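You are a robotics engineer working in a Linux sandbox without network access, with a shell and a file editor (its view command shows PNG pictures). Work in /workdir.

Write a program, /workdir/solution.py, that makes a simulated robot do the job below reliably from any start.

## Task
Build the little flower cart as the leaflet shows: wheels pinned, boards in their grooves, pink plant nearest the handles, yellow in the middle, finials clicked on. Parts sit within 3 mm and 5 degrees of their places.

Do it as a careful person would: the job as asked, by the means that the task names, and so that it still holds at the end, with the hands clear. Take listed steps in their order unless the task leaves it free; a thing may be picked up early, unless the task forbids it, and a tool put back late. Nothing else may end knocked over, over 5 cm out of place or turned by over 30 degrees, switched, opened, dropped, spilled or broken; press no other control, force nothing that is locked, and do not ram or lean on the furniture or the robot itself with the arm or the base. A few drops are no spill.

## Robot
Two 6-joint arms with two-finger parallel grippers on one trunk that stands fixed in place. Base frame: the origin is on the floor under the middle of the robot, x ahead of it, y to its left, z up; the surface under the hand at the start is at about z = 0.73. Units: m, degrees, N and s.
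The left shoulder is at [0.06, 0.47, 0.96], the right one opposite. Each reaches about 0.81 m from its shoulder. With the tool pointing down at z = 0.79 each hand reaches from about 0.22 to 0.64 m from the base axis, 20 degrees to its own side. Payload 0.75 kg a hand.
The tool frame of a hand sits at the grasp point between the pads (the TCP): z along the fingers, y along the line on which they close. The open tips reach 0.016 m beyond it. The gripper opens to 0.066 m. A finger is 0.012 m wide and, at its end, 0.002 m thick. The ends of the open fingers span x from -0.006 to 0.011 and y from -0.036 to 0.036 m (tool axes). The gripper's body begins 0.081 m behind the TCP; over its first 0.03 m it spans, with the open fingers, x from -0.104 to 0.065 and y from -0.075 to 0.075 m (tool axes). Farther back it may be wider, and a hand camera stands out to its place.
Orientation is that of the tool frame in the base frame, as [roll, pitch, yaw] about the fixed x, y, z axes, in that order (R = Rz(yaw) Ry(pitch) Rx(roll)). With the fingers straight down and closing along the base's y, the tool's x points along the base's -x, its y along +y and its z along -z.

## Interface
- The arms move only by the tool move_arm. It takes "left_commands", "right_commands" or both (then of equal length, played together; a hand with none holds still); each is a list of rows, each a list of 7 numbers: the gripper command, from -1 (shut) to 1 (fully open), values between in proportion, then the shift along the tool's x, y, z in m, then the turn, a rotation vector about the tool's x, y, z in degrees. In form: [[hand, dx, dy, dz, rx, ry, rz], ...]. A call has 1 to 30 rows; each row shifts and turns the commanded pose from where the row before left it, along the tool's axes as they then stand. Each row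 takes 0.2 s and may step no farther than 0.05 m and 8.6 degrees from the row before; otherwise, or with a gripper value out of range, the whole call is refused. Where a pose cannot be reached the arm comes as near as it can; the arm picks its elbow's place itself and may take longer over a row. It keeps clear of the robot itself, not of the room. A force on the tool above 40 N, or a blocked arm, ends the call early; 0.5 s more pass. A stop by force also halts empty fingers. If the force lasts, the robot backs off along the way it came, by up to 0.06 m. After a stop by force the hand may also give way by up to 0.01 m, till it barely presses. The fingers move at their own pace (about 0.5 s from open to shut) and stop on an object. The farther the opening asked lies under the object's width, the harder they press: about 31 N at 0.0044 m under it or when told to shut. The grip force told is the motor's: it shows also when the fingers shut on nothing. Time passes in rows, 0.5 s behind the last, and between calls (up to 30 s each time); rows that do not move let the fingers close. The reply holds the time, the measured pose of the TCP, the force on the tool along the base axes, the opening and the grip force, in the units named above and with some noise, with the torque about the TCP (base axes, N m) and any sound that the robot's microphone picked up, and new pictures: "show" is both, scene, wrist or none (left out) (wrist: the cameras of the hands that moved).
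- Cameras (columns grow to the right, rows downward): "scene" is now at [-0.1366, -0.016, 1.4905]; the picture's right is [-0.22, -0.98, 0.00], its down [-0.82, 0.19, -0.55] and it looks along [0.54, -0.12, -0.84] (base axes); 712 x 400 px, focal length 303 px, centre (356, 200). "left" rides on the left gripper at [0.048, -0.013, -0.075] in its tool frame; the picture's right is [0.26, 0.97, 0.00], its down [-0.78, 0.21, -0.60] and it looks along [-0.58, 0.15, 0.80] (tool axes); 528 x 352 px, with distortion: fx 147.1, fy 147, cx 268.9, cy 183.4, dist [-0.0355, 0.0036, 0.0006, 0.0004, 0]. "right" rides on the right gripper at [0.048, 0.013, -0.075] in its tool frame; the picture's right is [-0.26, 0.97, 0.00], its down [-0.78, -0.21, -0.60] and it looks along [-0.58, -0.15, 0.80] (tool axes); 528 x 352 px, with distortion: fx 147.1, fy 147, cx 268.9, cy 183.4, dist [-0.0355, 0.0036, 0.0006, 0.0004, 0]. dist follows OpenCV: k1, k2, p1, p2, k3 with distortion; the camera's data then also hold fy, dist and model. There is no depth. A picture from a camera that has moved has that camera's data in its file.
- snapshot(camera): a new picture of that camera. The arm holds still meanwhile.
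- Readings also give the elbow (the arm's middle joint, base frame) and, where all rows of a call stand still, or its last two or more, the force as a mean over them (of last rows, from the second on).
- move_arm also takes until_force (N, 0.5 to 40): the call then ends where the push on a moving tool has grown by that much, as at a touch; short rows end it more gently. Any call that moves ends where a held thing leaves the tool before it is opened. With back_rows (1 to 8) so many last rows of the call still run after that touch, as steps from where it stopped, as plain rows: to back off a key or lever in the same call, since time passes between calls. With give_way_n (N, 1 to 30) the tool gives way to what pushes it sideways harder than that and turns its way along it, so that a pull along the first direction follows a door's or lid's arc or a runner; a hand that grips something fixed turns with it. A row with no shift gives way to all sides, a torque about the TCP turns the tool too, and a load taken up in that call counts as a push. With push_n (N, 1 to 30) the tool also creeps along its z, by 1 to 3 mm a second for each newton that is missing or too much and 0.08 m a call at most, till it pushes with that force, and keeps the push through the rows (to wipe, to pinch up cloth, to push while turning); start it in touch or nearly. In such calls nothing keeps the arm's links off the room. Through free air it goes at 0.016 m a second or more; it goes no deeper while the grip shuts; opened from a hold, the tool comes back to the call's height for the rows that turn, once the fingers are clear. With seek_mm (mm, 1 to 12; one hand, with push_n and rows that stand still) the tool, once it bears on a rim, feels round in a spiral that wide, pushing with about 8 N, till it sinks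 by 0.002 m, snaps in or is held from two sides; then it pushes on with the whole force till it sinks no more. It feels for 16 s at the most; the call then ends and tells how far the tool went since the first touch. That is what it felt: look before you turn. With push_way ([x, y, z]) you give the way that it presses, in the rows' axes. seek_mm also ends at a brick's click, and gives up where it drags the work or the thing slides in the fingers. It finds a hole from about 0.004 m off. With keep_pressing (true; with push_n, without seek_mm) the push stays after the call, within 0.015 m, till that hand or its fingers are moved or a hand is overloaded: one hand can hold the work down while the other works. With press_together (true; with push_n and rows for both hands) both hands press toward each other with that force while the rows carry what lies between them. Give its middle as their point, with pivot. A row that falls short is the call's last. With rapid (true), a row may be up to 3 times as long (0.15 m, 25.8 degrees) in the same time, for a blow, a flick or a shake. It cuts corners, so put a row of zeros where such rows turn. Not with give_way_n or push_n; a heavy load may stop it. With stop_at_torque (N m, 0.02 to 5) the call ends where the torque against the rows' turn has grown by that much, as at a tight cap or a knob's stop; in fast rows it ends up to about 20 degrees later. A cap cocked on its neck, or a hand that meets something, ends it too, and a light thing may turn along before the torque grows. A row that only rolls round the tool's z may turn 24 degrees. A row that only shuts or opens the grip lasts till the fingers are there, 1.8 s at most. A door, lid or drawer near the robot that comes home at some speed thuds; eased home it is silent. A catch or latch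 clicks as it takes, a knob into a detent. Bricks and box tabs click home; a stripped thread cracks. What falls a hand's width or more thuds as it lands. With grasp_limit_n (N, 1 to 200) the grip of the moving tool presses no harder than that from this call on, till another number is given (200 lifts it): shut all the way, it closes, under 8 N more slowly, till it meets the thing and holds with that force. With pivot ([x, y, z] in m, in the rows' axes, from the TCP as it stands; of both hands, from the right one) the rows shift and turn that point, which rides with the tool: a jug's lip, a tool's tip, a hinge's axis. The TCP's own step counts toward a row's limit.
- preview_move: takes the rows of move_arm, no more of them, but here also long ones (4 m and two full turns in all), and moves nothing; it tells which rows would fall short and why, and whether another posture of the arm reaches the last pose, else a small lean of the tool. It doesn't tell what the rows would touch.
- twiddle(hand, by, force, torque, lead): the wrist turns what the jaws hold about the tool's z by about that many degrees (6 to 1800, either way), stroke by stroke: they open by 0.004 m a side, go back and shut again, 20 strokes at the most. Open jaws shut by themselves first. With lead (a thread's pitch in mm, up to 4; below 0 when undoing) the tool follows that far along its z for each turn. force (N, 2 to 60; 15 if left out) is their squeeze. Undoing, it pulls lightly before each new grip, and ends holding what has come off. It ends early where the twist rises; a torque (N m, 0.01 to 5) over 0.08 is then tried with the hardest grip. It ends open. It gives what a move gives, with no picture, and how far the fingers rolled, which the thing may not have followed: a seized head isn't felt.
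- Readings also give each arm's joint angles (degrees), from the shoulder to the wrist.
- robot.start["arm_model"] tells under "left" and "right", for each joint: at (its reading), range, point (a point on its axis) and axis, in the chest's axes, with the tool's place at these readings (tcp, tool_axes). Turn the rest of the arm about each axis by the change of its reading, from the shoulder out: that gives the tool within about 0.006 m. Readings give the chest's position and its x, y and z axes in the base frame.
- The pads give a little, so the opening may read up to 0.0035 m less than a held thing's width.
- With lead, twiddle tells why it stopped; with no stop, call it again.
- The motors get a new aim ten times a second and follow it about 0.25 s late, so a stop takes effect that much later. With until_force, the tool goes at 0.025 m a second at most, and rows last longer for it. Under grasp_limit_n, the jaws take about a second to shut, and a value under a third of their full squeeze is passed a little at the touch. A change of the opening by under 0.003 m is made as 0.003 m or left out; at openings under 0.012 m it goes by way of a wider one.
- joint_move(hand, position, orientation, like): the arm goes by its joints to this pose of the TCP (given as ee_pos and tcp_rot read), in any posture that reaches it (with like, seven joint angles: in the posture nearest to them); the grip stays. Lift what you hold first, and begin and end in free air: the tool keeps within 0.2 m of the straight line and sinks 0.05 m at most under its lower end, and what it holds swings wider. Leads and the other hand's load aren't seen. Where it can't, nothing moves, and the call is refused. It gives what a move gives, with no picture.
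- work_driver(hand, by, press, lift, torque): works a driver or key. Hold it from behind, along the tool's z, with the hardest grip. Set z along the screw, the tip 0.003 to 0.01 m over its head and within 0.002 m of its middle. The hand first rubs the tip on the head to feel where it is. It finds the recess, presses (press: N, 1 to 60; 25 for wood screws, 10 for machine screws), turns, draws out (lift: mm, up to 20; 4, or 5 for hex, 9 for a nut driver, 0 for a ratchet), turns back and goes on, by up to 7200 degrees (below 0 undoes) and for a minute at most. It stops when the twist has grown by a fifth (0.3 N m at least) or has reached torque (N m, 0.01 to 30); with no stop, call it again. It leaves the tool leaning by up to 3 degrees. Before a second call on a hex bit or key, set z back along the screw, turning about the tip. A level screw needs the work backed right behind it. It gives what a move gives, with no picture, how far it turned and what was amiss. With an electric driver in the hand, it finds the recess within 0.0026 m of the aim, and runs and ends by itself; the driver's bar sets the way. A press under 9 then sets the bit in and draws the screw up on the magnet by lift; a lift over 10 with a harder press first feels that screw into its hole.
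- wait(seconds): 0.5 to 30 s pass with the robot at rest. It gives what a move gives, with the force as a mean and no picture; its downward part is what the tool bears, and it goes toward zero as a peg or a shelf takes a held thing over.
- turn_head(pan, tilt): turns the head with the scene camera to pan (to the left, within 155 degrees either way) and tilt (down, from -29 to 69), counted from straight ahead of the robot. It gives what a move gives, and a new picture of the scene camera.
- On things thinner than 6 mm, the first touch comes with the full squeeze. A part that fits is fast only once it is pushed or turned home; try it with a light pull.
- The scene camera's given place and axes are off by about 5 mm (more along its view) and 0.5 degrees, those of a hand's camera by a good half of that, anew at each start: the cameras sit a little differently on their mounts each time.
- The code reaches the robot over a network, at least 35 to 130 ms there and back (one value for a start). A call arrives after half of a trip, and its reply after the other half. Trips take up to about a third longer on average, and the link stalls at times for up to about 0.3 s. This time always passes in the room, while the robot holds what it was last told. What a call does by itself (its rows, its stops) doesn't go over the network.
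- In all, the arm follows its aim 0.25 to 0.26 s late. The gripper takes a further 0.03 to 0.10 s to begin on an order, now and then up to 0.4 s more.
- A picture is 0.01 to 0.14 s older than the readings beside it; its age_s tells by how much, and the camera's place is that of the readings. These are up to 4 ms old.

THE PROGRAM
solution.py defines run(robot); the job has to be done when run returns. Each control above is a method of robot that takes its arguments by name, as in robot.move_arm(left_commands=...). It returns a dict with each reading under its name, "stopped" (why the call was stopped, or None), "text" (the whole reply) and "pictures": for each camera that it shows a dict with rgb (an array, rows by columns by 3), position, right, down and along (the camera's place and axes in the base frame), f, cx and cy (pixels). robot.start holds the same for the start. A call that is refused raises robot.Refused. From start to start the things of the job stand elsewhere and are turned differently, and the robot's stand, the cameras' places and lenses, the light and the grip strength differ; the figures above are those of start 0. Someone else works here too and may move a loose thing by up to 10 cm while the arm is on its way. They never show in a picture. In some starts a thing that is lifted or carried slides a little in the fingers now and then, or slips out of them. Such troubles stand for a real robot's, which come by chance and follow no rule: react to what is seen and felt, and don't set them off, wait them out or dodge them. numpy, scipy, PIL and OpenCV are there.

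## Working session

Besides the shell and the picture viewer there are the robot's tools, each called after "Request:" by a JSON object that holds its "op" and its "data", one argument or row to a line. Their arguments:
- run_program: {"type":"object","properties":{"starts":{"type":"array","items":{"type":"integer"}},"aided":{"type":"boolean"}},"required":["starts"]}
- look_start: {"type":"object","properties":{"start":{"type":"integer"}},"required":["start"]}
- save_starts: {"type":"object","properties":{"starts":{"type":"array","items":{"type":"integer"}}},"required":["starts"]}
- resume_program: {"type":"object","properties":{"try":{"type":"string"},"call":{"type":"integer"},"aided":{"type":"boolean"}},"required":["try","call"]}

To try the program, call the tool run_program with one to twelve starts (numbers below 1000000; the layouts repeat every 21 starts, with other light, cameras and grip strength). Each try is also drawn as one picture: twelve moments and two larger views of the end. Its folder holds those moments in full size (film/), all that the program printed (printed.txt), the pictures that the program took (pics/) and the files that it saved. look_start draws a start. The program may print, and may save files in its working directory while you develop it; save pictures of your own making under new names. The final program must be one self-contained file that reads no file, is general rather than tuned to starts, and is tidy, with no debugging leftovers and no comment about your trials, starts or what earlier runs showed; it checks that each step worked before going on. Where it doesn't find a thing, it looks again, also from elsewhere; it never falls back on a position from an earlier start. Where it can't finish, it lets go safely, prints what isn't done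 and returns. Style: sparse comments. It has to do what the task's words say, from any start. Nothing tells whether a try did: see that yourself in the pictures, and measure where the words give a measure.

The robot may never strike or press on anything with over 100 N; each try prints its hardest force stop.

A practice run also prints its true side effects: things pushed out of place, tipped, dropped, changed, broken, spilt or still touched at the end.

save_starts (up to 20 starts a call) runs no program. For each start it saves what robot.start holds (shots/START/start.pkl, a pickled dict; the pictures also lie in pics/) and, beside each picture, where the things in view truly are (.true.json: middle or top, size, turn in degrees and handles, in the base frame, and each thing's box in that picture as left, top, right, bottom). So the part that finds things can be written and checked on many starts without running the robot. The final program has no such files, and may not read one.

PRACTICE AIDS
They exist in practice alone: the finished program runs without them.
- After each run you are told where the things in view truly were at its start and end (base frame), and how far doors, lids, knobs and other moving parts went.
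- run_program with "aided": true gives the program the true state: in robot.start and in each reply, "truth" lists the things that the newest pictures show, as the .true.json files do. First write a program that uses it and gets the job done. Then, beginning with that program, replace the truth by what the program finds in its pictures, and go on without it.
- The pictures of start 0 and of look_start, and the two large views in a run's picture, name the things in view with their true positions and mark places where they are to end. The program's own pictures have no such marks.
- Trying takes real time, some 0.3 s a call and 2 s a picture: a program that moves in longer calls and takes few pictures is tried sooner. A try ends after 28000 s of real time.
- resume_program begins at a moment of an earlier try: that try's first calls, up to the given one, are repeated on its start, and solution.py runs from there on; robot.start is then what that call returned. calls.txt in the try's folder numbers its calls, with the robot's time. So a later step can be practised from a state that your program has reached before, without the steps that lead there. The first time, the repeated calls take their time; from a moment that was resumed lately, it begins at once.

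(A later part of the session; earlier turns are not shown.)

```bash
cd /workdir && cat dev/55_plan.py dev/30_shapes.py
```

```text
# ---------------------------------------------------------------- keeping clear of things

def beads(xs, ys, zs, r):
    """Balls (x, y, z, r) that line the faces of a box given in mm."""
    grids = [np.linspace(lo + r, hi - r, int((hi - lo - 2 * r) / (1.6 * r)) + 2) for lo, hi in (xs, ys, zs)]
    points = np.array(list(itertools.product(*grids)))
    skin = ((points == points.min(0)) | (points == points.max(0))).any(1)
    return np.c_[points[skin], np.full(skin.sum(), r + 5)] * MM


def skin(shape, step, r):
    points = np.r_[shape.hull, shape.outline(EX, step)[0], shape.outline(EY, step)[0]]
    points = points[np.unique(np.round(points / step * 2), axis=0, return_index=True)[1]]
    return np.c_[points, np.full(len(points), r)]


def finger_beads(shape):
    tip = skin(Shape(shape.solids[:1]), 0.005, 0)
    tip[:, 3] = 0.001 + 0.05 * (PAD[2] - tip[:, 2])
    return np.r_[tip, skin(Shape([Block(BLACK, (-40, -24, 27, *ys), (-81, -24, 27, *ys)) for ys in
                                  [np.sign(shape.centre[1]) * np.array([6, 27])]]), 0.012, 0.005)]


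FINGER_BEADS = [finger_beads(shape) for shape in FINGERS]
PALM_BEADS = np.concatenate([beads(*sides, 11) for sides in PALM_BOXES] + [[(0, 0, z * MM, 0.046) for z in (-135, -165, -195)]])
OUTPOSTS = np.array([(3, -33, 16), (3, 33, 16), (0, -58, -45), (0, 58, -45), (0, -75, -90), (0, 75, -90), (-104, 0, -110),
                     (-70, 0, -135), (65, 0, -85), (-42, 0, -200), (42, 0, -200), (0, -42, -200), (0, 42, -200)]) * MM


def hand_beads(gap, load=None):
    """Balls that cover a hand opened so far, and its load (shape, pose in the tool)."""
    balls = [PALM_BEADS] + [b + (0, s * gap / 2, 0, 0) for s, b in zip((-1, 1), FINGER_BEADS)]
    if load:
        balls.append(skin(load[0], max(0.006, load[0].radius / 12), 0.001))
        balls[-1][:, :3] = put(load[1], balls[-1][:, :3])
    return np.concatenate(balls)


def gaps(bodies, points, radii):
    """The distance (up to 3 cm) from each ball to the bodies."""
    least = np.full(len(points), 0.03) + radii
    low, high = points.min(0) - least.max(), points.max(0) + least.max()
    for shape, T in bodies:
        centre = put(T, shape.centre)
        if np.linalg.norm(centre - np.clip(centre, low, high)) < shape.radius:
            local = put(inv(T), points)
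            k = np.flatnonzero(np.maximum(shape.low - local, local - shape.high).max(1) < least)
            least[k] = np.minimum(least[k], shape.distance(local[k]))
    return least - radii


class Room:
    """What one arm has to keep clear of. The other arm gets a wider berth, or the robot refuses to move."""

    def __init__(self, arm, without=(), more=(), alone=False):
        self.arm, world = arm, arm.world
        without = [arm, *without, *(world.arms if alone else ())]
        self.bodies = [(t.shape, t.pose()) for t in world.solids() if not any(map(t.rides_on, without))]
        self.bodies += [*more, (BEYOND, pose()), *(() if alone else world.links(arm))]
        self.limbs = [body for body in self.bodies if body[0] in (PALM, LINK, *FINGERS)]

    def clearance(self, postures, balls):
        points, radii = [], []
        for q in postures:
            _, places, T = chain(self.arm.shoulder, q)
            points += [put(T, balls[:, :3]), np.linspace(places[2], places[3], 8)]
            radii += [balls[:, 3], np.full(8, 0.05)]
        points, radii = np.concatenate(points), np.concatenate(radii)
        return min((points[:, 2] - radii).min() - TABLE, gaps(self.bodies, points, radii).min(),
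                   gaps(self.limbs, points, radii + self.arm.world.berth).min())

    def between(self, a, b):
        n = int(max(np.linalg.norm((b - a) * LEVER) / 0.02, abs(b - a).max() / 6.5)) + 1
        return list(np.linspace(a, b, n + 1)[1:])

    def raised(self, q):
        """Postures like q with the hand backed off, higher up or drawn in."""
        _, places, T = chain(self.arm.shoulder, q)
        inward = unit((self.arm.shoulder - places[3]) * (1, 1, 0))
        shifts = [EZ * up + inward * back for up, back in ((0.05, 0), (0.05, 0.03), (0.11, 0.03), (0.11, 0.09), (0.18, 0.08), (0.22, 0.18))]
        for by in shifts + [-0.05 * T[:3, 2], 0.08 * inward]:
            p = solve(self.arm.shoulder, shifted(T, by))
            if p[2] > LOWEST[2] - 5:
                yield np.clip(np.r_[p[:3], q[3:] if abs(p[3] - q[3]) > 40 else p[3:]], LOWEST - 5, HIGHEST + 3)

    def route(self, goal, balls, effort):
        """Postures from here to the goal that keep well clear, or None. Trees are grown from both ends till they meet."""
        ends, rng = (self.arm.posture(), goal), np.random.default_rng(0)
        gap = [self.clearance([q], balls) for q in ends]

        def far(a, b):
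            return np.linalg.norm((a - b) * LEVER)

        def free(a, b):
            steps = self.between(a, b)
            return all(self.clearance([q], balls) > min(0.02, *(g - 0.002 + 0.08 * far(q, end) for end, g in zip(ends, gap)))
                       for _, q in sorted(enumerate(steps), key=lambda step: (step[0] * 0.618 + 0.5) % 1))

        trees = [[[end]] + [[end, q] for q in self.raised(end) if free(end, q)] for end in ends]
        pairs = sorted(itertools.product(*trees), key=lambda pair: sum(map(far, pair[0] + pair[1][:0:-1], pair[0][1:] + pair[1][::-1])))
        for i in range(effort):
            for out, back in pairs:
                if free(out[-1], back[-1]):
                    way, postures = out + back[::-1], []
                    while len(way) > 1:
                        k = next(k for k in range(len(way) - 1, 0, -1) if k == 1 or free(way[0], way[k]))
                        postures, way = postures + self.between(way[0], way[k]), way[k:]
                    return postures
            mine, others, pairs = trees[i % 2], trees[1 - i % 2], []
            twig = mine[int(len(mine) * rng.random() ** 0.6)]
            q = twig[-1] + rng.random() * (rng.normal(size=6) * (12, 12, 18, 20, 18, 30) + (0, -10, 5, 0, 0, 0) + 0.2 * (ends[1 - i % 2] - twig[-1]))
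            q = np.clip(q, LOWEST, HIGHEST)
            if chain(self.arm.shoulder, q)[1][3, 0] > 0.1 and free(twig[-1], q):
                mine.append(twig + [q])
                pairs = [(mine[-1], min(others, key=lambda other: far(other[-1], q)))[::1 - 2 * (i % 2)]]
        return None


# ---------------------------------------------------------------- ways to hold the parts

def pinch(point, closing, approach, depth):
    """The tool's pose with its fingertips `depth` mm beyond a point."""
    y, z = unit(closing), unit(approach)
    R = np.stack([cross(y, z), y, z], 1)
    return pose((np.array(point) + z * depth) * MM - R @ PAD, R)


class Grasp:
    """T is the tool's pose on the part. With skew, the fingers come at a slant and the part rights itself in them."""

    def __init__(self, T, width, spare, cost=0.0, skew=0):
        self.held, self.width, self.opening, self.skew = T, width * MM, min(width + spare, 66) * MM, skew
        self.T = T @ pose(PAD) @ pose(R=rx(skew)) @ pose(-PAD)
        self.cost = cost + (skew / 14) ** 2


class Kind:
    """A sort of part: how it can lie, its grasps, the turns that leave it the same, and the points that go in first."""

    def __init__(self, shape, rests, grasps=(), turns=(np.eye(3),), tips=()):
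        self.shape, self.rests, self.grasps, self.tips = shape, rests, grasps, np.multiply(tips, MM)
        for g in grasps:
            points = put(inv(g.held), skin(shape, 0.008, 0)[:, :3])
            g.back = PAD[2] + 0.012 - points[np.linalg.norm(points[:, :2], axis=1) < 0.025, 2].min(initial=-0.012)
        self.turns, self.costs = np.array([pose(R=R) for R in turns]), np.array([g.cost for g in grasps])
        self.balanced = np.array([abs(put(g.held, PAD)[0]) < 0.06 for g in grasps])
        taking, holding, self.backing = (np.reshape(poses, (-1, 1, 4, 4)) for poses in (
            [g.T for g in grasps], [g.held for g in grasps], [pose((0, 0, -g.back)) for g in grasps]))
        self.taking, self.holding = self.turns @ taking, self.turns @ holding


def leaning(point, width, spare, depth, tilts, cost=0.0, skews=(0,), turned=np.eye(3), blind=0.25):
    """Pinches from above; `blind` is the cost of a tilt that puts the camera right over the part."""
    return [Grasp(pinch(point, turned @ EY, turned @ ry(tilt) @ -EZ, depth), width, spare, cost + blind * max(1 - abs(tilt - 30) / 35, 0), skew)
            for tilt in tilts for skew in skews]


ROUND, HALF, UPRIGHT = [rz(a) for a in range(0, 360, 10)], [rz(0), rz(180)], np.eye(3)
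TILTS = (0, 15, -15, 30, -30, 42, -42, 55, -55)
ANY_TILT = [*range(-64, 65, 8), *(s * tilt for tilt in range(72, 150, 10) for s in (1, -1))]
SKEWS = (0, 8, -8, 14, -14, 20, -20)


def board_kind(shape, places):
    grasps = [g for x in places for g in leaning((x, 0, 12), 6, 18, 4, TILTS[:7], (x / 60) ** 2)]
    return Kind(shape, [(rx(90), 180), (UPRIGHT, 180)], grasps, HALF, [(s * shape.high[0] / MM, 0, -19) for s in (-1, 1)])


KINDS = {
    'wheel rack': Kind(WHEEL_RACK, [(UPRIGHT, 360)], [g for a in (0, 180) for g in leaning((-30, 0, 22), 51, 5, 1, TILTS[:7], turned=rz(a))]),
    'board rack': Kind(BOARD_RACK, [(UPRIGHT, 360)]),
    'chassis': Kind(CHASSIS, [(UPRIGHT, 360)], [g for x in (-26.5, 26.5) for a in (90, -90)
                                                for g in leaning((x, 0, 60), 17, 18, 1, TILTS[:7], turned=rz(a))]),
    'wheel': Kind(WHEEL, [(rx(12), 360), (rx(90), 180)], [Grasp(pinch((33, 0, 0), EZ, -EX, 2.5), 8, 18, skew=s) for s in SKEWS]
                  + leaning((0, 0, 8), 22, 14, 1.5, (38, -38, 46, -46, 55, -55), 4),
                  ROUND + [R @ rx(180) for R in ROUND], [(0, 0, -11), (0, 0, 11)]),
    'linch pin': Kind(PIN, [(ry(90), 360), (rx(180), 1)], leaning((0, 0, 9), 12, 10, 2, ANY_TILT, blind=2), ROUND, [(0, 0, -19)]),
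    'side board': board_kind(SIDE_BOARD, (0, 25, -25)),
    'tail board': board_kind(TAIL_BOARD, (0,)),
    'pole': Kind(POLE, [(UPRIGHT, 1), (ry(90), 360)],
                 leaning((0, 0, 110), 10, 18, 4, TILTS) + leaning((0, 0, 80), 10, 14, 2, ANY_TILT, 1), ROUND, [(0, 0, 0)]),
    'canopy': Kind(CANOPY, [(UPRIGHT, 180)], [g for x in (0, 25, -25, 45, -45) for g in leaning((x, 0, 43), 18, 20, 1.5, TILTS[:7], (x / 50) ** 2, SKEWS)]
                   + [g for x in (65, -65, 95, -95) for g in leaning((x, 0, 43), 18, 16, 1, TILTS[:5], 0, (20, -20, 26, -26))],
                   HALF, [(-109, 0, 33), (109, 0, 33)]),
    'finial': Kind(FINIAL, [(ry(81), 360), (UPRIGHT, 1)], leaning((0, 0, 3), 18, 12, 3, ANY_TILT), ROUND, [(0, 0, -12)]),
    **{name + ' plant': Kind(shape, [(UPRIGHT, 1), (ry(79), 360)], leaning((0, 0, 38), 46, 20, 2, TILTS), ROUND, [(0, 0, 0)])
       for name, shape in PLANTS.items()}}


class Slot:
    """A part's place on the chassis (mm). It goes in against the direction `out`, by `depth` from the first touch,
    and finds its way in from `play` off; on its way there it keeps `clear` above that."""

    def __init__(self, name, place, depth, play, clear=12, R=UPRIGHT, out=EZ):
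        self.name, self.T, self.out = name, pose(np.multiply(place, MM), R), out
        self.depth, self.play, self.clear = depth * MM, play * MM, clear * MM
        self.part, self.fast, self.redone = None, False, 0

    def filled(self):
        return self.part is not None and self.part.parent is not None and not self.part.held()


def leaflet_steps():
    sides = (-1, 1)
    return [*(Slot('wheel', (40, s * 62.2, 39), 40.8, 3, 8, rx(90), s * EY) for s in sides[::-1]),
            *(Slot('linch pin', (40, s * 80.8, 45), 19, 0.5) for s in sides),
            Slot('tail board', (-90, 0, 75), 34, 0.4, R=rz(90)),
            *(Slot('side board', (0, s * 42, 75), 34, 0.4) for s in sides),
            *(Slot(name + ' plant', (x, 0, 56), 8, 1.8, 45) for name, x in zip(PLANTS, (-53, 0, 53))),
            *(Slot('pole', (s * 109, 0, 56), 24, 1.5, 30) for s in sides),
            Slot('canopy', (0, 0, 153), 24, 1.8),
            *(Slot('finial', (s * 109, 0, 214), 8, 1.4) for s in sides)]


# ---------------------------------------------------------------- choosing arm and grasp

DRAGGED = EZ * MM


class Site:
    """A pose at which a part is taken or put; `out` is the shift that takes it clear of there.

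    A hold far off the middle will do only where the part is dragged.
    """

    def __init__(self, part, T, out, taking=False, slot=None):
        self.part, self.T, self.out, self.slot = part, T, out, slot
        self.tools = T @ (part.kind.taking if taking else part.kind.holding)
        self.stops = np.array([self.tools, self.tools @ part.kind.backing, pose(out) @ self.tools])
        self.costs, self.checked = {}, set()

    def cost(self, arm):
        """For each grasp and turn; what the hand would hit counts only once it is checked."""
        if arm not in self.costs:
            self.costs[arm] = np.full(self.tools.shape[:2], np.inf)
            down = (self.tools[..., 2, 2] < -0.35) & (self.part.kind.balanced | (self.out is DRAGGED))[:, None]
            self.costs[arm][down] = arm.strain(self.stops[:, down]).mean(0)
        return self.costs[arm]

    def check(self, arm, g, turn):
        if (arm, g, turn) in self.checked:
            return True
        self.checked.add((arm, g, turn))
        part, grasp = self.part, self.part.kind.grasps[g]
        at, backed, lifted = arm.postures(self.stops[:, g, turn])
        itself = [(t.shape, self.T @ inv(part.pose()) @ t.pose()) for t in arm.world.solids()
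                  if t.rides_on(part) and (t is not part or t.shape not in (CHASSIS, WHEEL) and self.out is not DRAGGED)]
        gap = min(Room(arm, [part], itself, True).clearance(np.linspace(at, backed, 3), hand_beads(grasp.opening)),
                  Room(arm, [part], (), True).clearance(np.linspace(at, lifted, 4)[1:], hand_beads(grasp.width)))
        self.costs[arm][g, turn] += np.inf if gap < -0.001 else (max(0.004 - gap, 0) / 0.003) ** 2
        return False


class InHand(Site):
    def __init__(self, arm):
        self.part, self.holder = arm.load, arm

    def cost(self, arm):
        return np.array([[0 if arm is self.holder and g is arm.grasp else np.inf] for g in self.part.kind.grasps])

    def check(self, arm, g, turn):
        return True


class Move:
    """The cheapest way for an arm to bring a part from one site to another."""

    def __init__(self, arm, source, target):
        self.arm, self.source, self.target, self.part = arm, source, target, source.part
        kind, tables = self.part.kind, (source.cost(arm), target.cost(arm))
        costs = kind.costs + tables[0].min(1) + tables[1].min(1)
        self.g = costs.argmin()
        self.cost, self.grasp, self.picks = costs[self.g], kind.grasps[self.g], [t[self.g].argmin() for t in tables]
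        self.turns = kind.turns[self.picks]

    def checked(self):
        return all(site.check(self.arm, self.g, turn) for site, turn in zip((self.source, self.target), self.picks))


def cheapest(arms, routes, limit=40):
    """The moves of the best among routes (extra cost, [(source, target), ...]), or None."""
    heap = sorted((extra, i) for i, (extra, _) in enumerate(routes))
    while heap:
        bound, i = heapq.heappop(heap)
        moves = [min((Move(arm, *leg) for arm in arms), key=lambda m: m.cost) for leg in routes[i][1]]
        cost = routes[i][0] + sum(m.cost for m in moves)
        if cost <= bound + 1e-9 and all(m.checked() for m in moves):
            return moves
        if cost < limit:
            heapq.heappush(heap, (cost, i))
    return None


def viewpoints(arm, target, near, far):
    """Poses of the tool whose camera shows a point past the fingers, with the directions of view and the distances."""
    rng, n = np.random.default_rng(2), 6000
    R = Rotation.from_euler('ZYZ', rng.random((n, 3)) * (360, 75, 360) + (0, 105, 0), degrees=True).as_matrix()
    down, distance = rng.uniform(5, 62, n) * DEG, rng.uniform(near, far, n)
    ray = unit(np.c_[-np.sin(down), rng.uniform(-0.6, 0.6, n) * down, np.cos(down)])
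    tools = np.tile(np.eye(4), (n, 1, 1))
    tools[:, :3, :3] = R
    tools[:, :3, 3] = target - np.einsum('nij,nj->ni', R, arm.mount[:3, 3] + ray * distance[:, None])
    return tools, np.einsum('nij,nj->ni', R, ray), distance


# ---------------------------------------------------------------- the kit and the robot as solids

def chassis():
    """Origin on the table under the deck's middle; the handles point along -x."""
    seats = [Cone(WOOD, (x, 0, 56), (x, 0, 64), 18.1) for x in (-53, 0, 53)]
    pin_holes = [Cone(DARK, (40, y, 30), (40, y, 48), 2.5, edges=False) for y in (-80.8, 80.8)]
    solids = [box(WHITE, (-119, 119), (-50, 50), (48, 56)), box(WOOD, (-81, 81), (-32, 32), (56, 64), cuts=seats),
              box(WHITE, (87, 93), (-38.5, 38.5), (56, 94)), box(WHITE, (31, 49), (-49.8, 49.8), (30, 48)),
              Cone(WOOD, (40, -89, 39), (40, 89, 39), 6, cuts=pin_holes)]
    marks, a = [], np.arange(12) * np.pi / 6
    for s in (-1, 1):
        solids += [box(WHITE, (s * 100, s * 118), (-11, 11), (56, 80), cuts=[
                       Cone(DARK, (s * 109, 0, 56), (s * 109, 0, 78.7), 5.4),
                       Cone(WHITE, (s * 109, 0, 78.7), (s * 109, 0, 80), 5.4, 6.7, edges=False)]),
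                   Cone(WOOD, (-119, s * 38, 52), (-160, s * 38, 58.5), 4),
                   box(WHITE, (-106, -94), (s * 30, s * 42), (0, 48)),
                   box(WHITE, (34, 46), (s * 28, s * 34), (0, 30), edges=False),
                   Cone(WOOD, (40, s * 89, 39), (40, s * 92, 39), 6, 3.8)]
        marks.append(np.c_[40 + 2.5 * np.cos(a), s * 80.8 + 2.5 * np.sin(a), 39 + np.sqrt(36 - (2.5 * np.cos(a)) ** 2)])
        for t in (-1, 1):
            solids.append(box(WHITE, (s * 82, s * 98), (t * 34, t * 50), (56, 90), cuts=[
                box(DARK, (s * 82, s * 86.6), (t * 38.6, t * 45.4), (56, 90)),
                box(DARK, (s * 86.6, s * 93.4), (t * 34, t * 38.6), (56, 90))]))
    return Shape(solids, marks)


def wheel():
    bore = [Cone(DARK, (0, 0, -11), (0, 0, 11), 6.4, edges=False)]
    bore += [Cone(DARK, (0, 0, s * 9.6), (0, 0, s * 11), 6.4, 7.8, edges=False) for s in (-1, 1)]
    rim = Cone(RED, (0, 0, -4), (0, 0, 4), 36.6, cuts=[Cone(RED, (0, 0, -4), (0, 0, 4), 29)])
    return Shape([rim] + lathe(RED, [(-11, 10), (0, 12.6), (11, 10)], cuts=bore))


def board(half):
    return Shape([box(SAGE, (-half, half), (-3, 3), (-19, 19)),
                  box(WHITE, (7.5 - half, half - 7.5), (-3.1, 3.1), (-2.3, 2.3))])


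def plant(colour):
    soil = [Cone(DARK, (0, 0, 40), (0, 0, 43.5), 20.5)]
    return Shape([*lathe(CLAY, [(0, 16.3), (32, 21.2)]), Cone(CLAY, (0, 0, 32), (0, 0, 43.5), 23, cuts=soil),
                  *lathe(DARK, [(40, 12), (55, 17)], edges=False),
                  *lathe(colour, [(55, 20.5), (63, 18.5), (71, 7)], edges=False)])


def canopy():
    solids = [box(WHITE, (-121, 121), (-9, 9), (33, 49),
                  cuts=[Cone(DARK, (x, 0, 33), (x, 0, 49), 3.6) for x in (-109, 109)])]
    for s, k in itertools.product((-1, 1), range(11)):
        colour, xs = (GREEN, WHITE)[k % 2], (22 * k - 121, 22 * k - 99)
        slope = pose((0, 0, 41.3 * MM), rz(90 - 90 * s) @ rx(-25.5))
        solids += [box(colour, xs, (9, 61), (-2, 0), T=slope), box(colour, xs, (s * 53, s * 55), (0, 15), edges=False)]
    return Shape(solids)


def finger(s):
    """In the tool's axes, with the jaws shut."""
    sections = [(16, -1.65, 8.45, -0.1, 1.74), (-36, -20.7, 18.6, 5.24, 24.8), (-44, -23, 26, 6, 25.5),
                (-58, -25, 28, 7, 27), (-81, -23, 22, 8, 27)]
    sections = [(z, x0, x1, s * y0, s * y1) for z, x0, x1, y0, y1 in sections]
    return Shape([Block(BLACK, a, b, edges=a[0] > 0) for a, b in zip(sections, sections[1:])])


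CHASSIS, WHEEL, CANOPY = chassis(), wheel(), canopy()
SIDE_BOARD, TAIL_BOARD = board(86), board(38)
PLANTS = {'pink': plant(PINK), 'yellow': plant(YELLOW), 'purple': plant(PURPLE)}
PIN = Shape(lathe(BRASS, [(-19, 2), (0, 2), (0, 6), (16, 6)]))
POLE = Shape(lathe(WOOD, [(0, 5), (130, 5), (130, 3.2), (150.5, 3.2), (154, 1.6)]))
FINIAL = Shape([Ball(RED, (0, 0, 3), 9.2), Cone(RED, (0, 0, -12), (0, 0, -2), 6.8)])
BOARD_RACK = Shape([box(WOOD, (-97.5, 97.5), (-65, 65), (0, 18), cuts=[
    box(DARK, (-half, half), (y - 3.5, y + 3.5), (6, 18)) for y, half in ((-50, 87), (0, 87), (50, 39))])])
WHEEL_RACK = Shape([box(WOOD, (-90, 90), (-50, 50), (0, 27), cuts=[hole for y in (-30, 30) for hole in (
    box(DARK, (-75, -15), (y - 4.5, y + 4.5), (6, 27)), Cone(DARK, (15, y, 6), (15, y, 27), 2.8), Cone(DARK, (65, y, 6), (65, y, 27), 5.6))])])
LEAFLET = Shape([box(WHITE, (0, 3), (-210, 210), (0, 297), T=pose(R=ry(26)))])
FINGERS = finger(-1), finger(1)
PALM_BOXES = [((-24, 28), (-75, 75), (-103, -81)), ((-104, -24), (-28, 28), (-138, -96)), ((28, 65), (-32, 32), (-110, -72))]
PALM = Shape([*(box(BLACK, *sides, edges=False) for sides in PALM_BOXES), box(BLACK, (15, 28), (-70, 70), (-81, -73), edges=False),
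              Cone(BLACK, (0, 0, -103), (0, 0, -225), 42, edges=False)])
LINK = Shape([Cone(BLACK, (0, 0, -30), (0, 0, 330), 42, edges=False)])
BEYOND = Shape([box(UNKNOWN, (200, 900), (s * 520, s * 900), (730, 850)) for s in (-1, 1.25)])
PLINTH = Shape([box(BLACK, (-300, 183), (-650, 650), (0, 96), edges=False)])
```

```bash
cd /workdir && cat dev/65_fit.py dev/50_arm.py
```

```text
# ---------------------------------------------------------------- putting a part into its place

class Fitting:
    """Brings the part that an arm holds into its slot. Places are told as shifts of the part's tips from home."""

    def __init__(self, job, arm, slot, spin):
        self.job, self.arm, self.slot, self.part, self.cart = job, arm, slot, arm.load, job.cart
        self.base = job.canopy if slot.name == 'finial' else job.cart
        self.home = slot.T @ spin
        if self.base is not job.cart:
            self.home = pose((np.sign(self.base.T[0, 0] * slot.T[0, 3]) * 0.109, 0, 0.061), self.base.T[:3, :3].T) @ spin
        self.out, self.tips, self.cameras = slot.out, put(self.home, self.part.kind.tips), [arm]
        self.shifts = self.locate()

    def locate(self):
        return put(inv(self.base.pose()) @ self.part.pose(), self.part.kind.tips) - self.tips

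    def across(self, shifts):
        return np.linalg.norm(shifts - (shifts @ self.out)[..., None] * self.out, axis=-1)

    def tool(self, shifts):
        shifts, span, middle = np.broadcast_to(shifts, self.tips.shape), self.tips[-1] - self.tips[0], self.tips.mean(0)
        d = np.r_[shifts.mean(0), cross(span, shifts[-1] - shifts[0]) / max(span @ span, 1e-9)]
        return self.base.pose() @ nudged(pose(middle), d) @ pose(-middle) @ self.home @ inv(self.part.T)

    def doubt(self):
        T, spread, out = self.part.pose(), self.part.doubt(self.base), self.base.pose()[:3, :3] @ self.out
        tips = [(np.eye(3) - 0.6 * np.outer(out, out)) @ carried(T, pose(p))[:3] for p in put(T, self.part.kind.tips)]
        return np.sqrt(np.mean([np.trace(M @ spread @ M.T) for M in tips]))

    def watch(self):
        """Brings the free hand to where its camera tells most."""
        job, arm, other = self.job, self.arm, self.job.other(self.arm)
        tools = [self.tool(self.out * h) for h in (self.slot.depth, 0)] + [self.tool(0) @ pose((0, 0, -arm.grasp.back))]
        moving = [(t.shape, T @ t.T) for t in (arm.palm, *arm.fingers) for T in tools]
        moving += [link for T in tools if arm.reach(T) is not None for link in arm.links(arm.reach(T))]
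        target = put(self.base.pose(), self.tips.mean(0) + self.out * (self.slot.depth + 0.008))
        views = job.views(other, target, 0.1, 0.3, Room(other, more=moving), lambda ways: -2 * ways[:, 2])
        rated = [(job.foresee(other, q, (self.base, self.part), self.doubt) / 0.0001 + cost / 6, i) for i, (cost, q) in enumerate(views)]
        for rating, i in sorted(rated):
            helps = rating - views[i][0] / 6 < 0.85 * self.doubt() / 0.0001
            way = helps and job.route(other, views[i][1], moving, 60)
            if way:
                other.follow(way)
                self.cameras.append(other)
                return

    def measure(self, touched=False):
        """Looks at the part and the cart. A touch may have shifted or tipped the cart and turned the part in the fingers."""
        self.arm.check_hold()
        self.cart.loosen(sigmas((2.5, 2.5, 0.5), (1.5, 0.7, 1.2)) if touched else ON_TABLE / 20)
        if touched:
            self.part.loosen(sigmas((0.5, 0.05, 0.5), (0.5, 2, 0.5)), PAD)
        seen, group = False, self.job.group(self.cart)
        for arm in self.cameras:
            sight = self.job.sight(arm)
            seen |= bool(sight.fit(*group, doubting=[self.cart]))
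            sight.fit(self.part, doubting=[self.part])
        self.shifts = self.locate()
        if touched:
            self.cart.level()
        if not seen:
            self.cart.inspected = False
            raise Trouble('the cart is not where it was')

    def gates(self):
        """For each stage of the way in: the tips' shifts at the first touch, and the tips that touch."""
        mouth = np.tile(self.out * self.slot.depth, (len(self.tips), 1))
        if 'board' not in self.slot.name:
            return [(mouth, np.ones(len(mouth), bool))]
        along, lead = unit(self.tips[1] - self.tips[0]), 0.008 * self.out
        return [(mouth + 0.001 * along + [0 * lead, lead], np.array([True, False])),
                (mouth - 0.0004 * along - [lead, 0 * lead], np.array([False, True]))]

    def enter(self, mouth, leading):
        """Taps the leading tips at the opening, farther and farther off the aim, till they go in."""
        arm, slot = self.arm, self.slot
        for attempt in range(24):
            aside = rz(137.5 * attempt)[:2, 0] * slot.play * 0.6 * np.sqrt(attempt % 12)
            goal = mouth + np.outer(leading, frame(self.out)[:, :2] @ aside)
            arm.glide(self.tool(goal + self.out * 0.004))
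            self.measure()
            for again in range(6):
                for height in (0.004, 0.0027, 0.0014)[again == 0:]:
                    arm.glide(self.tool(goal + self.out * height))
                if self.across(self.locate() - goal)[leading].max() < max(slot.play / 2.5, 0.0003) * (1 + again / 4):
                    break
            for height in (-0.001, -0.004):
                arm.glide(self.tool(goal + self.out * height), free=False)
            self.measure(True)
            if ((self.shifts - mouth) @ self.out)[leading].max() < -0.002 and self.across(self.shifts - mouth)[leading].max() < 0.004:
                return
        raise Trouble(f'the {slot.name} does not go in')

    def push_home(self):
        slack, end = (0.0008, -0.0007) if self.slot.name == 'wheel' else (0.0018, 0.0004)
        for _ in range(8):
            height = (self.shifts @ self.out).max()
            if height < slack:
                return
            self.arm.glide(self.tool(self.out * max(height - 0.022, end)), 0.005, False)
            self.measure(True)
        raise Trouble(f'the {self.slot.name} sticks')

    def release(self):
        job, part, slot = self.job, self.part, self.slot
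        axial = (self.shifts @ self.out).mean() if slot.name == 'wheel' else 0
        part.set(self.base, shifted(self.home, self.out * axial), sigmas(0.6, min(0.003 / part.shape.radius ** 2, 2)))
        slot.part, slot.fast, part.last_seen = part, False, part.middle()
        job.let_go(self.arm)
        self.cart.loosen(ON_TABLE / 5)
        evidence = sum(job.look(arm, part).presence(part) for arm in self.cameras)
        job.park(job.other(self.arm))
        if evidence < 0.15 and not job.sits(part, self.base, part.T):
            raise Trouble(f'the {slot.name} has not stayed in its place')
        self.shifts = self.locate()
        if (self.shifts @ self.out).max() > (0.0017 if slot.name == 'wheel' else 0.0027) and slot.redone < 2:
            slot.part, slot.redone = None, slot.redone + 1
            raise Trouble(f'the {slot.name} is not home')

    def run(self):
        self.part.loosen(sigmas((1, 0.05, 1), (0.3, 3, 0.3)), PAD)
        self.cart.loosen(ON_TABLE / 5)
        for rider in self.job.group(self.cart)[1:]:
            rider.loosen(sigmas(0.3, 0.2))
        self.job.look(self.arm, self.part)
        if self.doubt() > self.slot.play / 2.5:
            self.watch()
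        self.measure()
        try:
            for gate in self.gates():
                self.enter(*gate)
            self.push_home()
        except Trouble:
            if self.arm.load:
                self.arm.check_hold()
                self.arm.glide(self.tool(self.out * (self.slot.depth + self.slot.clear)), 0.005, False)
            raise
        self.release()


# ---------------------------------------------------------------- the arms

UPPER, FORE, HAND, KINK = np.hypot(0.3, 0.06), 0.3, 0.1997, np.arctan2(0.06, 0.3) / DEG
LOWEST, HIGHEST = np.array([[-150, -90, 27, -120, 14, -168], [150, 66.5, 165, 120, 118, 168]])
LEVER = np.array([9, 9, 6, 3.5, 3.5, 1.5]) * MM
SAG = np.array([0, 1.92, 1.5, 7.2, 4.4, 0])
PAD, WIDEST = np.array([3.4, 0, 16]) * MM, 0.066


class Trouble(Exception):
    """A step did not work out; it may be tried anew."""


class Missing(Trouble):
    """A search of the whole table has not turned up a part."""


class Halted(Trouble):
    """The robot ended a move early."""


def chain(shoulder, q):
    """Each joint's axis and place, and the tool's pose."""
    A = rz(q[0])
    elbow = shoulder + A @ ry(q[1] + KINK)[:, 2] * UPPER
    B = A @ ry(q[1] + q[2] - 90)
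    wrist = elbow + B[:, 0] * FORE
    C = B @ rx(q[3]) @ ry(q[4])
    axes = np.array([EZ, A[:, 1], A[:, 1], B[:, 0], C[:, 1], C[:, 0]])
    return axes, np.array([shoulder, shoulder, elbow, wrist, wrist, wrist]), pose(wrist + C[:, 0] * HAND, C @ rx(q[5]) @ ry(90))


def solve(shoulder, T):
    """The joint angles for poses of the tool, with the wrist bent downward; NaN where it is too far."""
    x, y, z, p = np.moveaxis(T[..., :3, :], -1, 0)
    w = p - z * HAND - shoulder
    d = np.linalg.norm(w, axis=-1)
    d = np.where((d > 0.1) & (d < UPPER + FORE), d, np.nan)
    lean = np.arccos(w[..., 2] / d) - np.arccos((UPPER ** 2 + d * d - FORE ** 2) / (2 * UPPER * d))
    bend = np.arccos((d * d - UPPER ** 2 - FORE ** 2) / (2 * UPPER * FORE))
    side = unit(cross(EZ, w))
    ahead = cross(side, EZ) * np.sin(lean + bend)[..., None] + EZ * np.cos(lean + bend)[..., None]
    zs, zu, za, ya, xa = ((a * b).sum(-1) for a, b in ((z, side), (z, cross(ahead, side)), (z, ahead), (y, ahead), (x, ahead)))
    return np.stack([np.arctan2(w[..., 1], w[..., 0]), lean - KINK * DEG, bend + KINK * DEG,
                     np.arctan2(zs, -zu), np.arccos(np.clip(za, -1, 1)), np.arctan2(ya, -xa)], -1) / DEG


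def told_pose(reply, side):
    return pose(reply[side + '_ee_pos'], Rotation.from_euler('xyz', reply[side + '_tcp_rot'], degrees=True).as_matrix())


class Servo:
    """How far the joints stay behind their orders, from weight and friction; refined with every free move."""

    def __init__(self):
        self.k, self.P = np.zeros(13), np.diag([0.05] * 12 + [0.02]) ** 2

    def weigh(self, sigma):
        self.k[12] = self.P[12] = self.P[:, 12] = 0
        self.P[12, 12] = sigma ** 2

    def terms(self, q, way):
        axes, places, T = chain(np.zeros(3), q)
        arm = -cross(axes, places[3] + 0.06 * T[:3, 2] - places)[:, 2]
        upper = 0.55 * np.hypot(*places[2, :2]) * np.sign(q[1] + KINK) * np.eye(6)[1]
        give = way * (0, 1.19, 0, 0, 0, 0) - SAG
        newton = -cross(axes, T[:3, 3] - places)[:, 2] * give / 13
        return give * (arm + upper) + way * (0.15, 0.13, 0.41, 0.14, 0.19, 0.2), np.c_[np.eye(6), np.diag(way), newton]

    def lag(self, q, way):
        usual, H = self.terms(q, way)
        return usual + H @ self.k

    def learn(self, q, way, lag):
        axes, places, T = chain(np.zeros(3), q)
        scatter = np.linalg.solve(np.c_[cross(axes, T[:3, 3] - places), axes].T, np.diag(sigmas(0.35, 0.15))) / DEG
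        H, surprise = self.terms(q, way)[1], lag - self.lag(q, way)
        self.P[:6, :6] += np.eye(6) * 0.006 ** 2
        S = H @ self.P @ H.T + scatter @ scatter.T + np.diag(np.where(abs(way) < 1, 1, 0.03) ** 2)
        K = np.linalg.solve(S, H @ self.P).T
        if surprise @ np.linalg.solve(S, surprise) < 40:
            self.k, self.P = self.k + K @ surprise, self.P - K @ S @ K.T


class Arm:
    """An arm whose true posture is its reading plus estimated offsets."""

    DRIFT = sigmas(1.0, 0.3)

    def __init__(self, world, robot, side):
        self.world, self.robot, self.side = world, robot, side
        s = 1 if side == 'left' else -1
        self.signs = np.array([-s, 1, 1, -s, 1, -s])
        self.shoulder = np.array([0.06, s * 0.47, 0.96])
        self.offsets, self.drift = np.zeros(6), np.zeros(6)
        self.k_offsets, self.k_drift = world.allot(np.array([1.0, 1.0, 1.2, 3, 3, 3]) * DEG), world.allot(self.DRIFT)
        axes = [[s * 0.2566, -0.7755, -0.5769], [0.9665, s * 0.2049, s * 0.1544], [0, -0.5972, 0.8021]]
        self.mount = pose((0.048, -s * 0.013, -0.075), Rotation.from_matrix(axes).as_matrix())
        self.camera = Thing(world, side, None, self, self.mount, sigmas(2.5, 0.4))
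        self.palm = Thing(world, 'palm', PALM, self, pose())
        self.fingers = [Thing(world, 'finger', shape, self, pose()) for shape in FINGERS]
        self.load = self.grasp = self.q = self.command = None
        self.grip, self.view = 1.0, View(robot.start['pictures'][side])
        self.servo, self.way = Servo(), np.zeros(6)
        self.read(robot.start)
        world.arms.append(self)

    def read(self, reply):
        self.reply, self.gap = reply, reply[self.side + '_finger_gap']
        for s, finger in zip((-1, 1), self.fingers):
            finger.T = pose((0, s * self.gap / 2, 0))
        self.stands_at(told_pose(reply, self.side), np.delete(reply[self.side + '_joint angles'], 2) * self.signs)

    def stands_at(self, T, roughly=None):
        q = solve(self.shoulder, T)
        if roughly is not None and not abs(q - roughly).max() < 5:
            q = roughly
        kept = 1 if self.q is None else np.exp(-np.linalg.norm((q - self.q) * LEVER) / 0.4)
        P, k = self.world.P, self.k_drift
        P[k] *= kept
        P[:, k] *= kept
        P[k, k] += np.diag(self.DRIFT ** 2) * (1 - kept ** 2)
        self.q, self.drift, self.known = q, self.drift * kept, None

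    def amend(self, d):
        self.offsets = self.offsets + d[self.k_offsets] / DEG
        self.drift, self.known = self.drift + d[self.k_drift], None

    def unsettle(self):
        for k, sigma in ((self.k_offsets, np.array([0.3, 0.3, 0.3, 1, 1, 1]) * DEG), (self.k_drift, self.DRIFT * 1.5)):
            self.world.P[k, k] += np.diag(sigma ** 2)
        self.camera.loosen(sigmas(0.5, 0.1))

    def posture(self):
        return self.q + self.offsets

    def tool(self, posture):
        return nudged(chain(self.shoulder, posture)[2], self.drift)

    def pose(self):
        if self.known is None:
            self.known = self.tool(self.posture())
        return self.known

    def jacobian(self):
        axes, places, T = chain(self.shoulder, self.posture())
        J = np.zeros((6, World.SIZE))
        J[:, self.k_offsets] = np.c_[cross(axes, T[:3, 3] - places), axes].T
        J[:, self.k_drift] = np.eye(6)
        return J

    def postures(self, tools):
        """The postures for true poses of the tool."""
        T = tools.copy()
        T[..., :3, :3], T[..., :3, 3] = turn(-self.drift[3:]) @ T[..., :3, :3], T[..., :3, 3] - self.drift[:3]
        return solve(self.shoulder, T)

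    def reach(self, T):
        q = self.postures(T)
        return q if ((q > LOWEST - 5) & (q < HIGHEST + 3)).all() else None

    def strain(self, tools):
        """How awkward poses of the tool are; infinite if out of reach."""
        q = self.postures(tools)
        over = np.maximum(LOWEST + (10, 10, 16, 50, 22, 25) - q, q - HIGHEST + (10, 10, 10, 50, 15, 25))
        cost = np.maximum(0, over) ** 2 @ (0.01, 0.01, 0.004, 0.0004, 0.003, 0.002) + (q[..., 5] / 200) ** 2
        return np.where(((q > LOWEST) & (q < HIGHEST)).all(-1), cost + 3 * (1 + tools[..., 2, 2]), np.inf)

    def links(self, posture):
        _, places, _ = chain(self.shoulder, posture)
        return [(LINK, pose(a, frame(b - a))) for a, b in (places[1:3], places[2:4])]

    def beads(self):
        return hand_beads(self.gap, self.load and (self.load.shape, self.load.T))

    def call(self, control, **arguments):
        try:
            reply = getattr(self.robot, control)(**arguments)
        except self.robot.Refused as refusal:
            self.world.berth = min(self.world.berth + 0.005, 0.04)
            raise Trouble(f'{self.side} arm: {refusal}')
        for arm in self.world.arms:
            arm.read(reply)
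        self.world.snaps += 'snap' in reply['text'].partition('heard:')[2].partition('\n')[0]
        if reply['stopped']:
            self.command = None
            raise Halted(f'{self.side} arm: {reply["stopped"]}')
        return reply

    def rows(self, rows):
        return self.call('move_arm', **{self.side + '_commands': rows})

    def order(self, command):
        T = chain(self.shoulder, command)[2]
        self.call('joint_move', hand=self.side, position=T[:3, 3].tolist(), like=np.insert(command * self.signs, 2, 0).tolist(),
                  orientation=Rotation.from_matrix(T[:3, :3]).as_euler('xyz', degrees=True).tolist())
        self.command = command

    def relax(self):
        """Orders the arm to where it is, so that it neither presses nor creeps."""
        self.way = np.zeros(6)
        self.order(self.q + self.servo.lag(self.q, self.way))

    def step(self, posture, free=True):
        """A short move to a true posture. Friction is taken up first in the joints that turn back."""
        target = posture - self.offsets
        way = np.clip((target - self.q) * LEVER / 0.0003, -1, 1)
        if (abs(way - self.way) * (0, 1, 0.5, 0, 0, 0)).max() > 0.8:
            self.order(self.q + self.servo.lag(self.q, way * (0, 0.75, 0.5, 0, 0, 0)))
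        self.way = way
        self.order(target + self.servo.lag(target, way))
        if free:
            self.servo.learn(target, way, self.command - self.q)

    def follow(self, postures):
        """A long move through true postures, one a row."""
        if self.command is None:
            self.command = self.q
            self.relax()
        targets, rows = np.array(postures) - self.offsets, []
        ways = np.clip(np.diff([self.q, *targets], axis=0) * LEVER / 0.0003, -1, 1)
        A = chain(self.shoulder, self.command)[2]
        for target, way in zip([self.q, *targets[:-1]], [ways[0], *ways[:-1]]):
            d = offset(A, chain(self.shoulder, target + self.servo.lag(target, way))[2])
            n = int(max(np.linalg.norm(d[:3]) / 0.048, np.linalg.norm(d[3:]) / DEG / 8.3)) + 1
            steps = [inv(nudged(A, d * i / n)) @ nudged(A, d * (i + 1) / n) for i in range(n)]
            rows += [[self.grip, *step[:3, 3].tolist(), *(rotvec(step) / DEG).tolist()] for step in steps]
            A, self.way = nudged(A, d), way
        for i in range(0, len(rows), 30):
            self.rows(rows[i:i + 30])
        self.step(postures[-1])

    def glide(self, T, stride=0.012, free=True):
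        """Goes straight to a true pose of the tool, in steps."""
        A = self.pose()
        d = offset(A, T)
        n = int(max(np.linalg.norm(d[:3]), 0.15 * np.linalg.norm(d[3:])) / stride) + 1
        postures = [self.reach(nudged(A, d * (i + 1) / n)) for i in range(n)]
        if any(q is None for q in postures):
            raise Trouble(f'the {self.side} arm cannot reach so far')
        for q in postures:
            self.step(q, free)

    def press(self, posture, newtons):
        """Bears straight down on what the fingers touch in this posture."""
        axes, places, T = chain(self.shoulder, posture)
        target, give = posture - self.offsets, -cross(axes, T[:3, 3] - places)[:, 2] * SAG / 13 * newtons
        self.way = np.clip(give * LEVER / 0.0003, -1, 1)
        self.order(target + self.servo.lag(target, self.way) + give)

    def miss(self, T, points):
        """How far points on the tool are from where they would be at the pose T."""
        return put(T, points) - put(self.pose(), points)

    def check_hold(self):
        if self.gap < min(self.grasp.width - 0.005, self.grasp.width / 2) or self.gap < self.grasp.width - 0.008:
            part, self.load = self.load, None
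            part.lose()
            self.servo.weigh(0.02)
            raise Trouble(f'the {part.name} slipped out')

    def jaws(self, gap):
        self.grip = float(np.clip(2 * gap / WIDEST - 1, -1, 1))
        self.rows([[self.grip, 0, 0, 0, 0, 0, 0]])

    def open_wide(self):
        if self.grip < 1 and not self.load:
            self.jaws(WIDEST)
```

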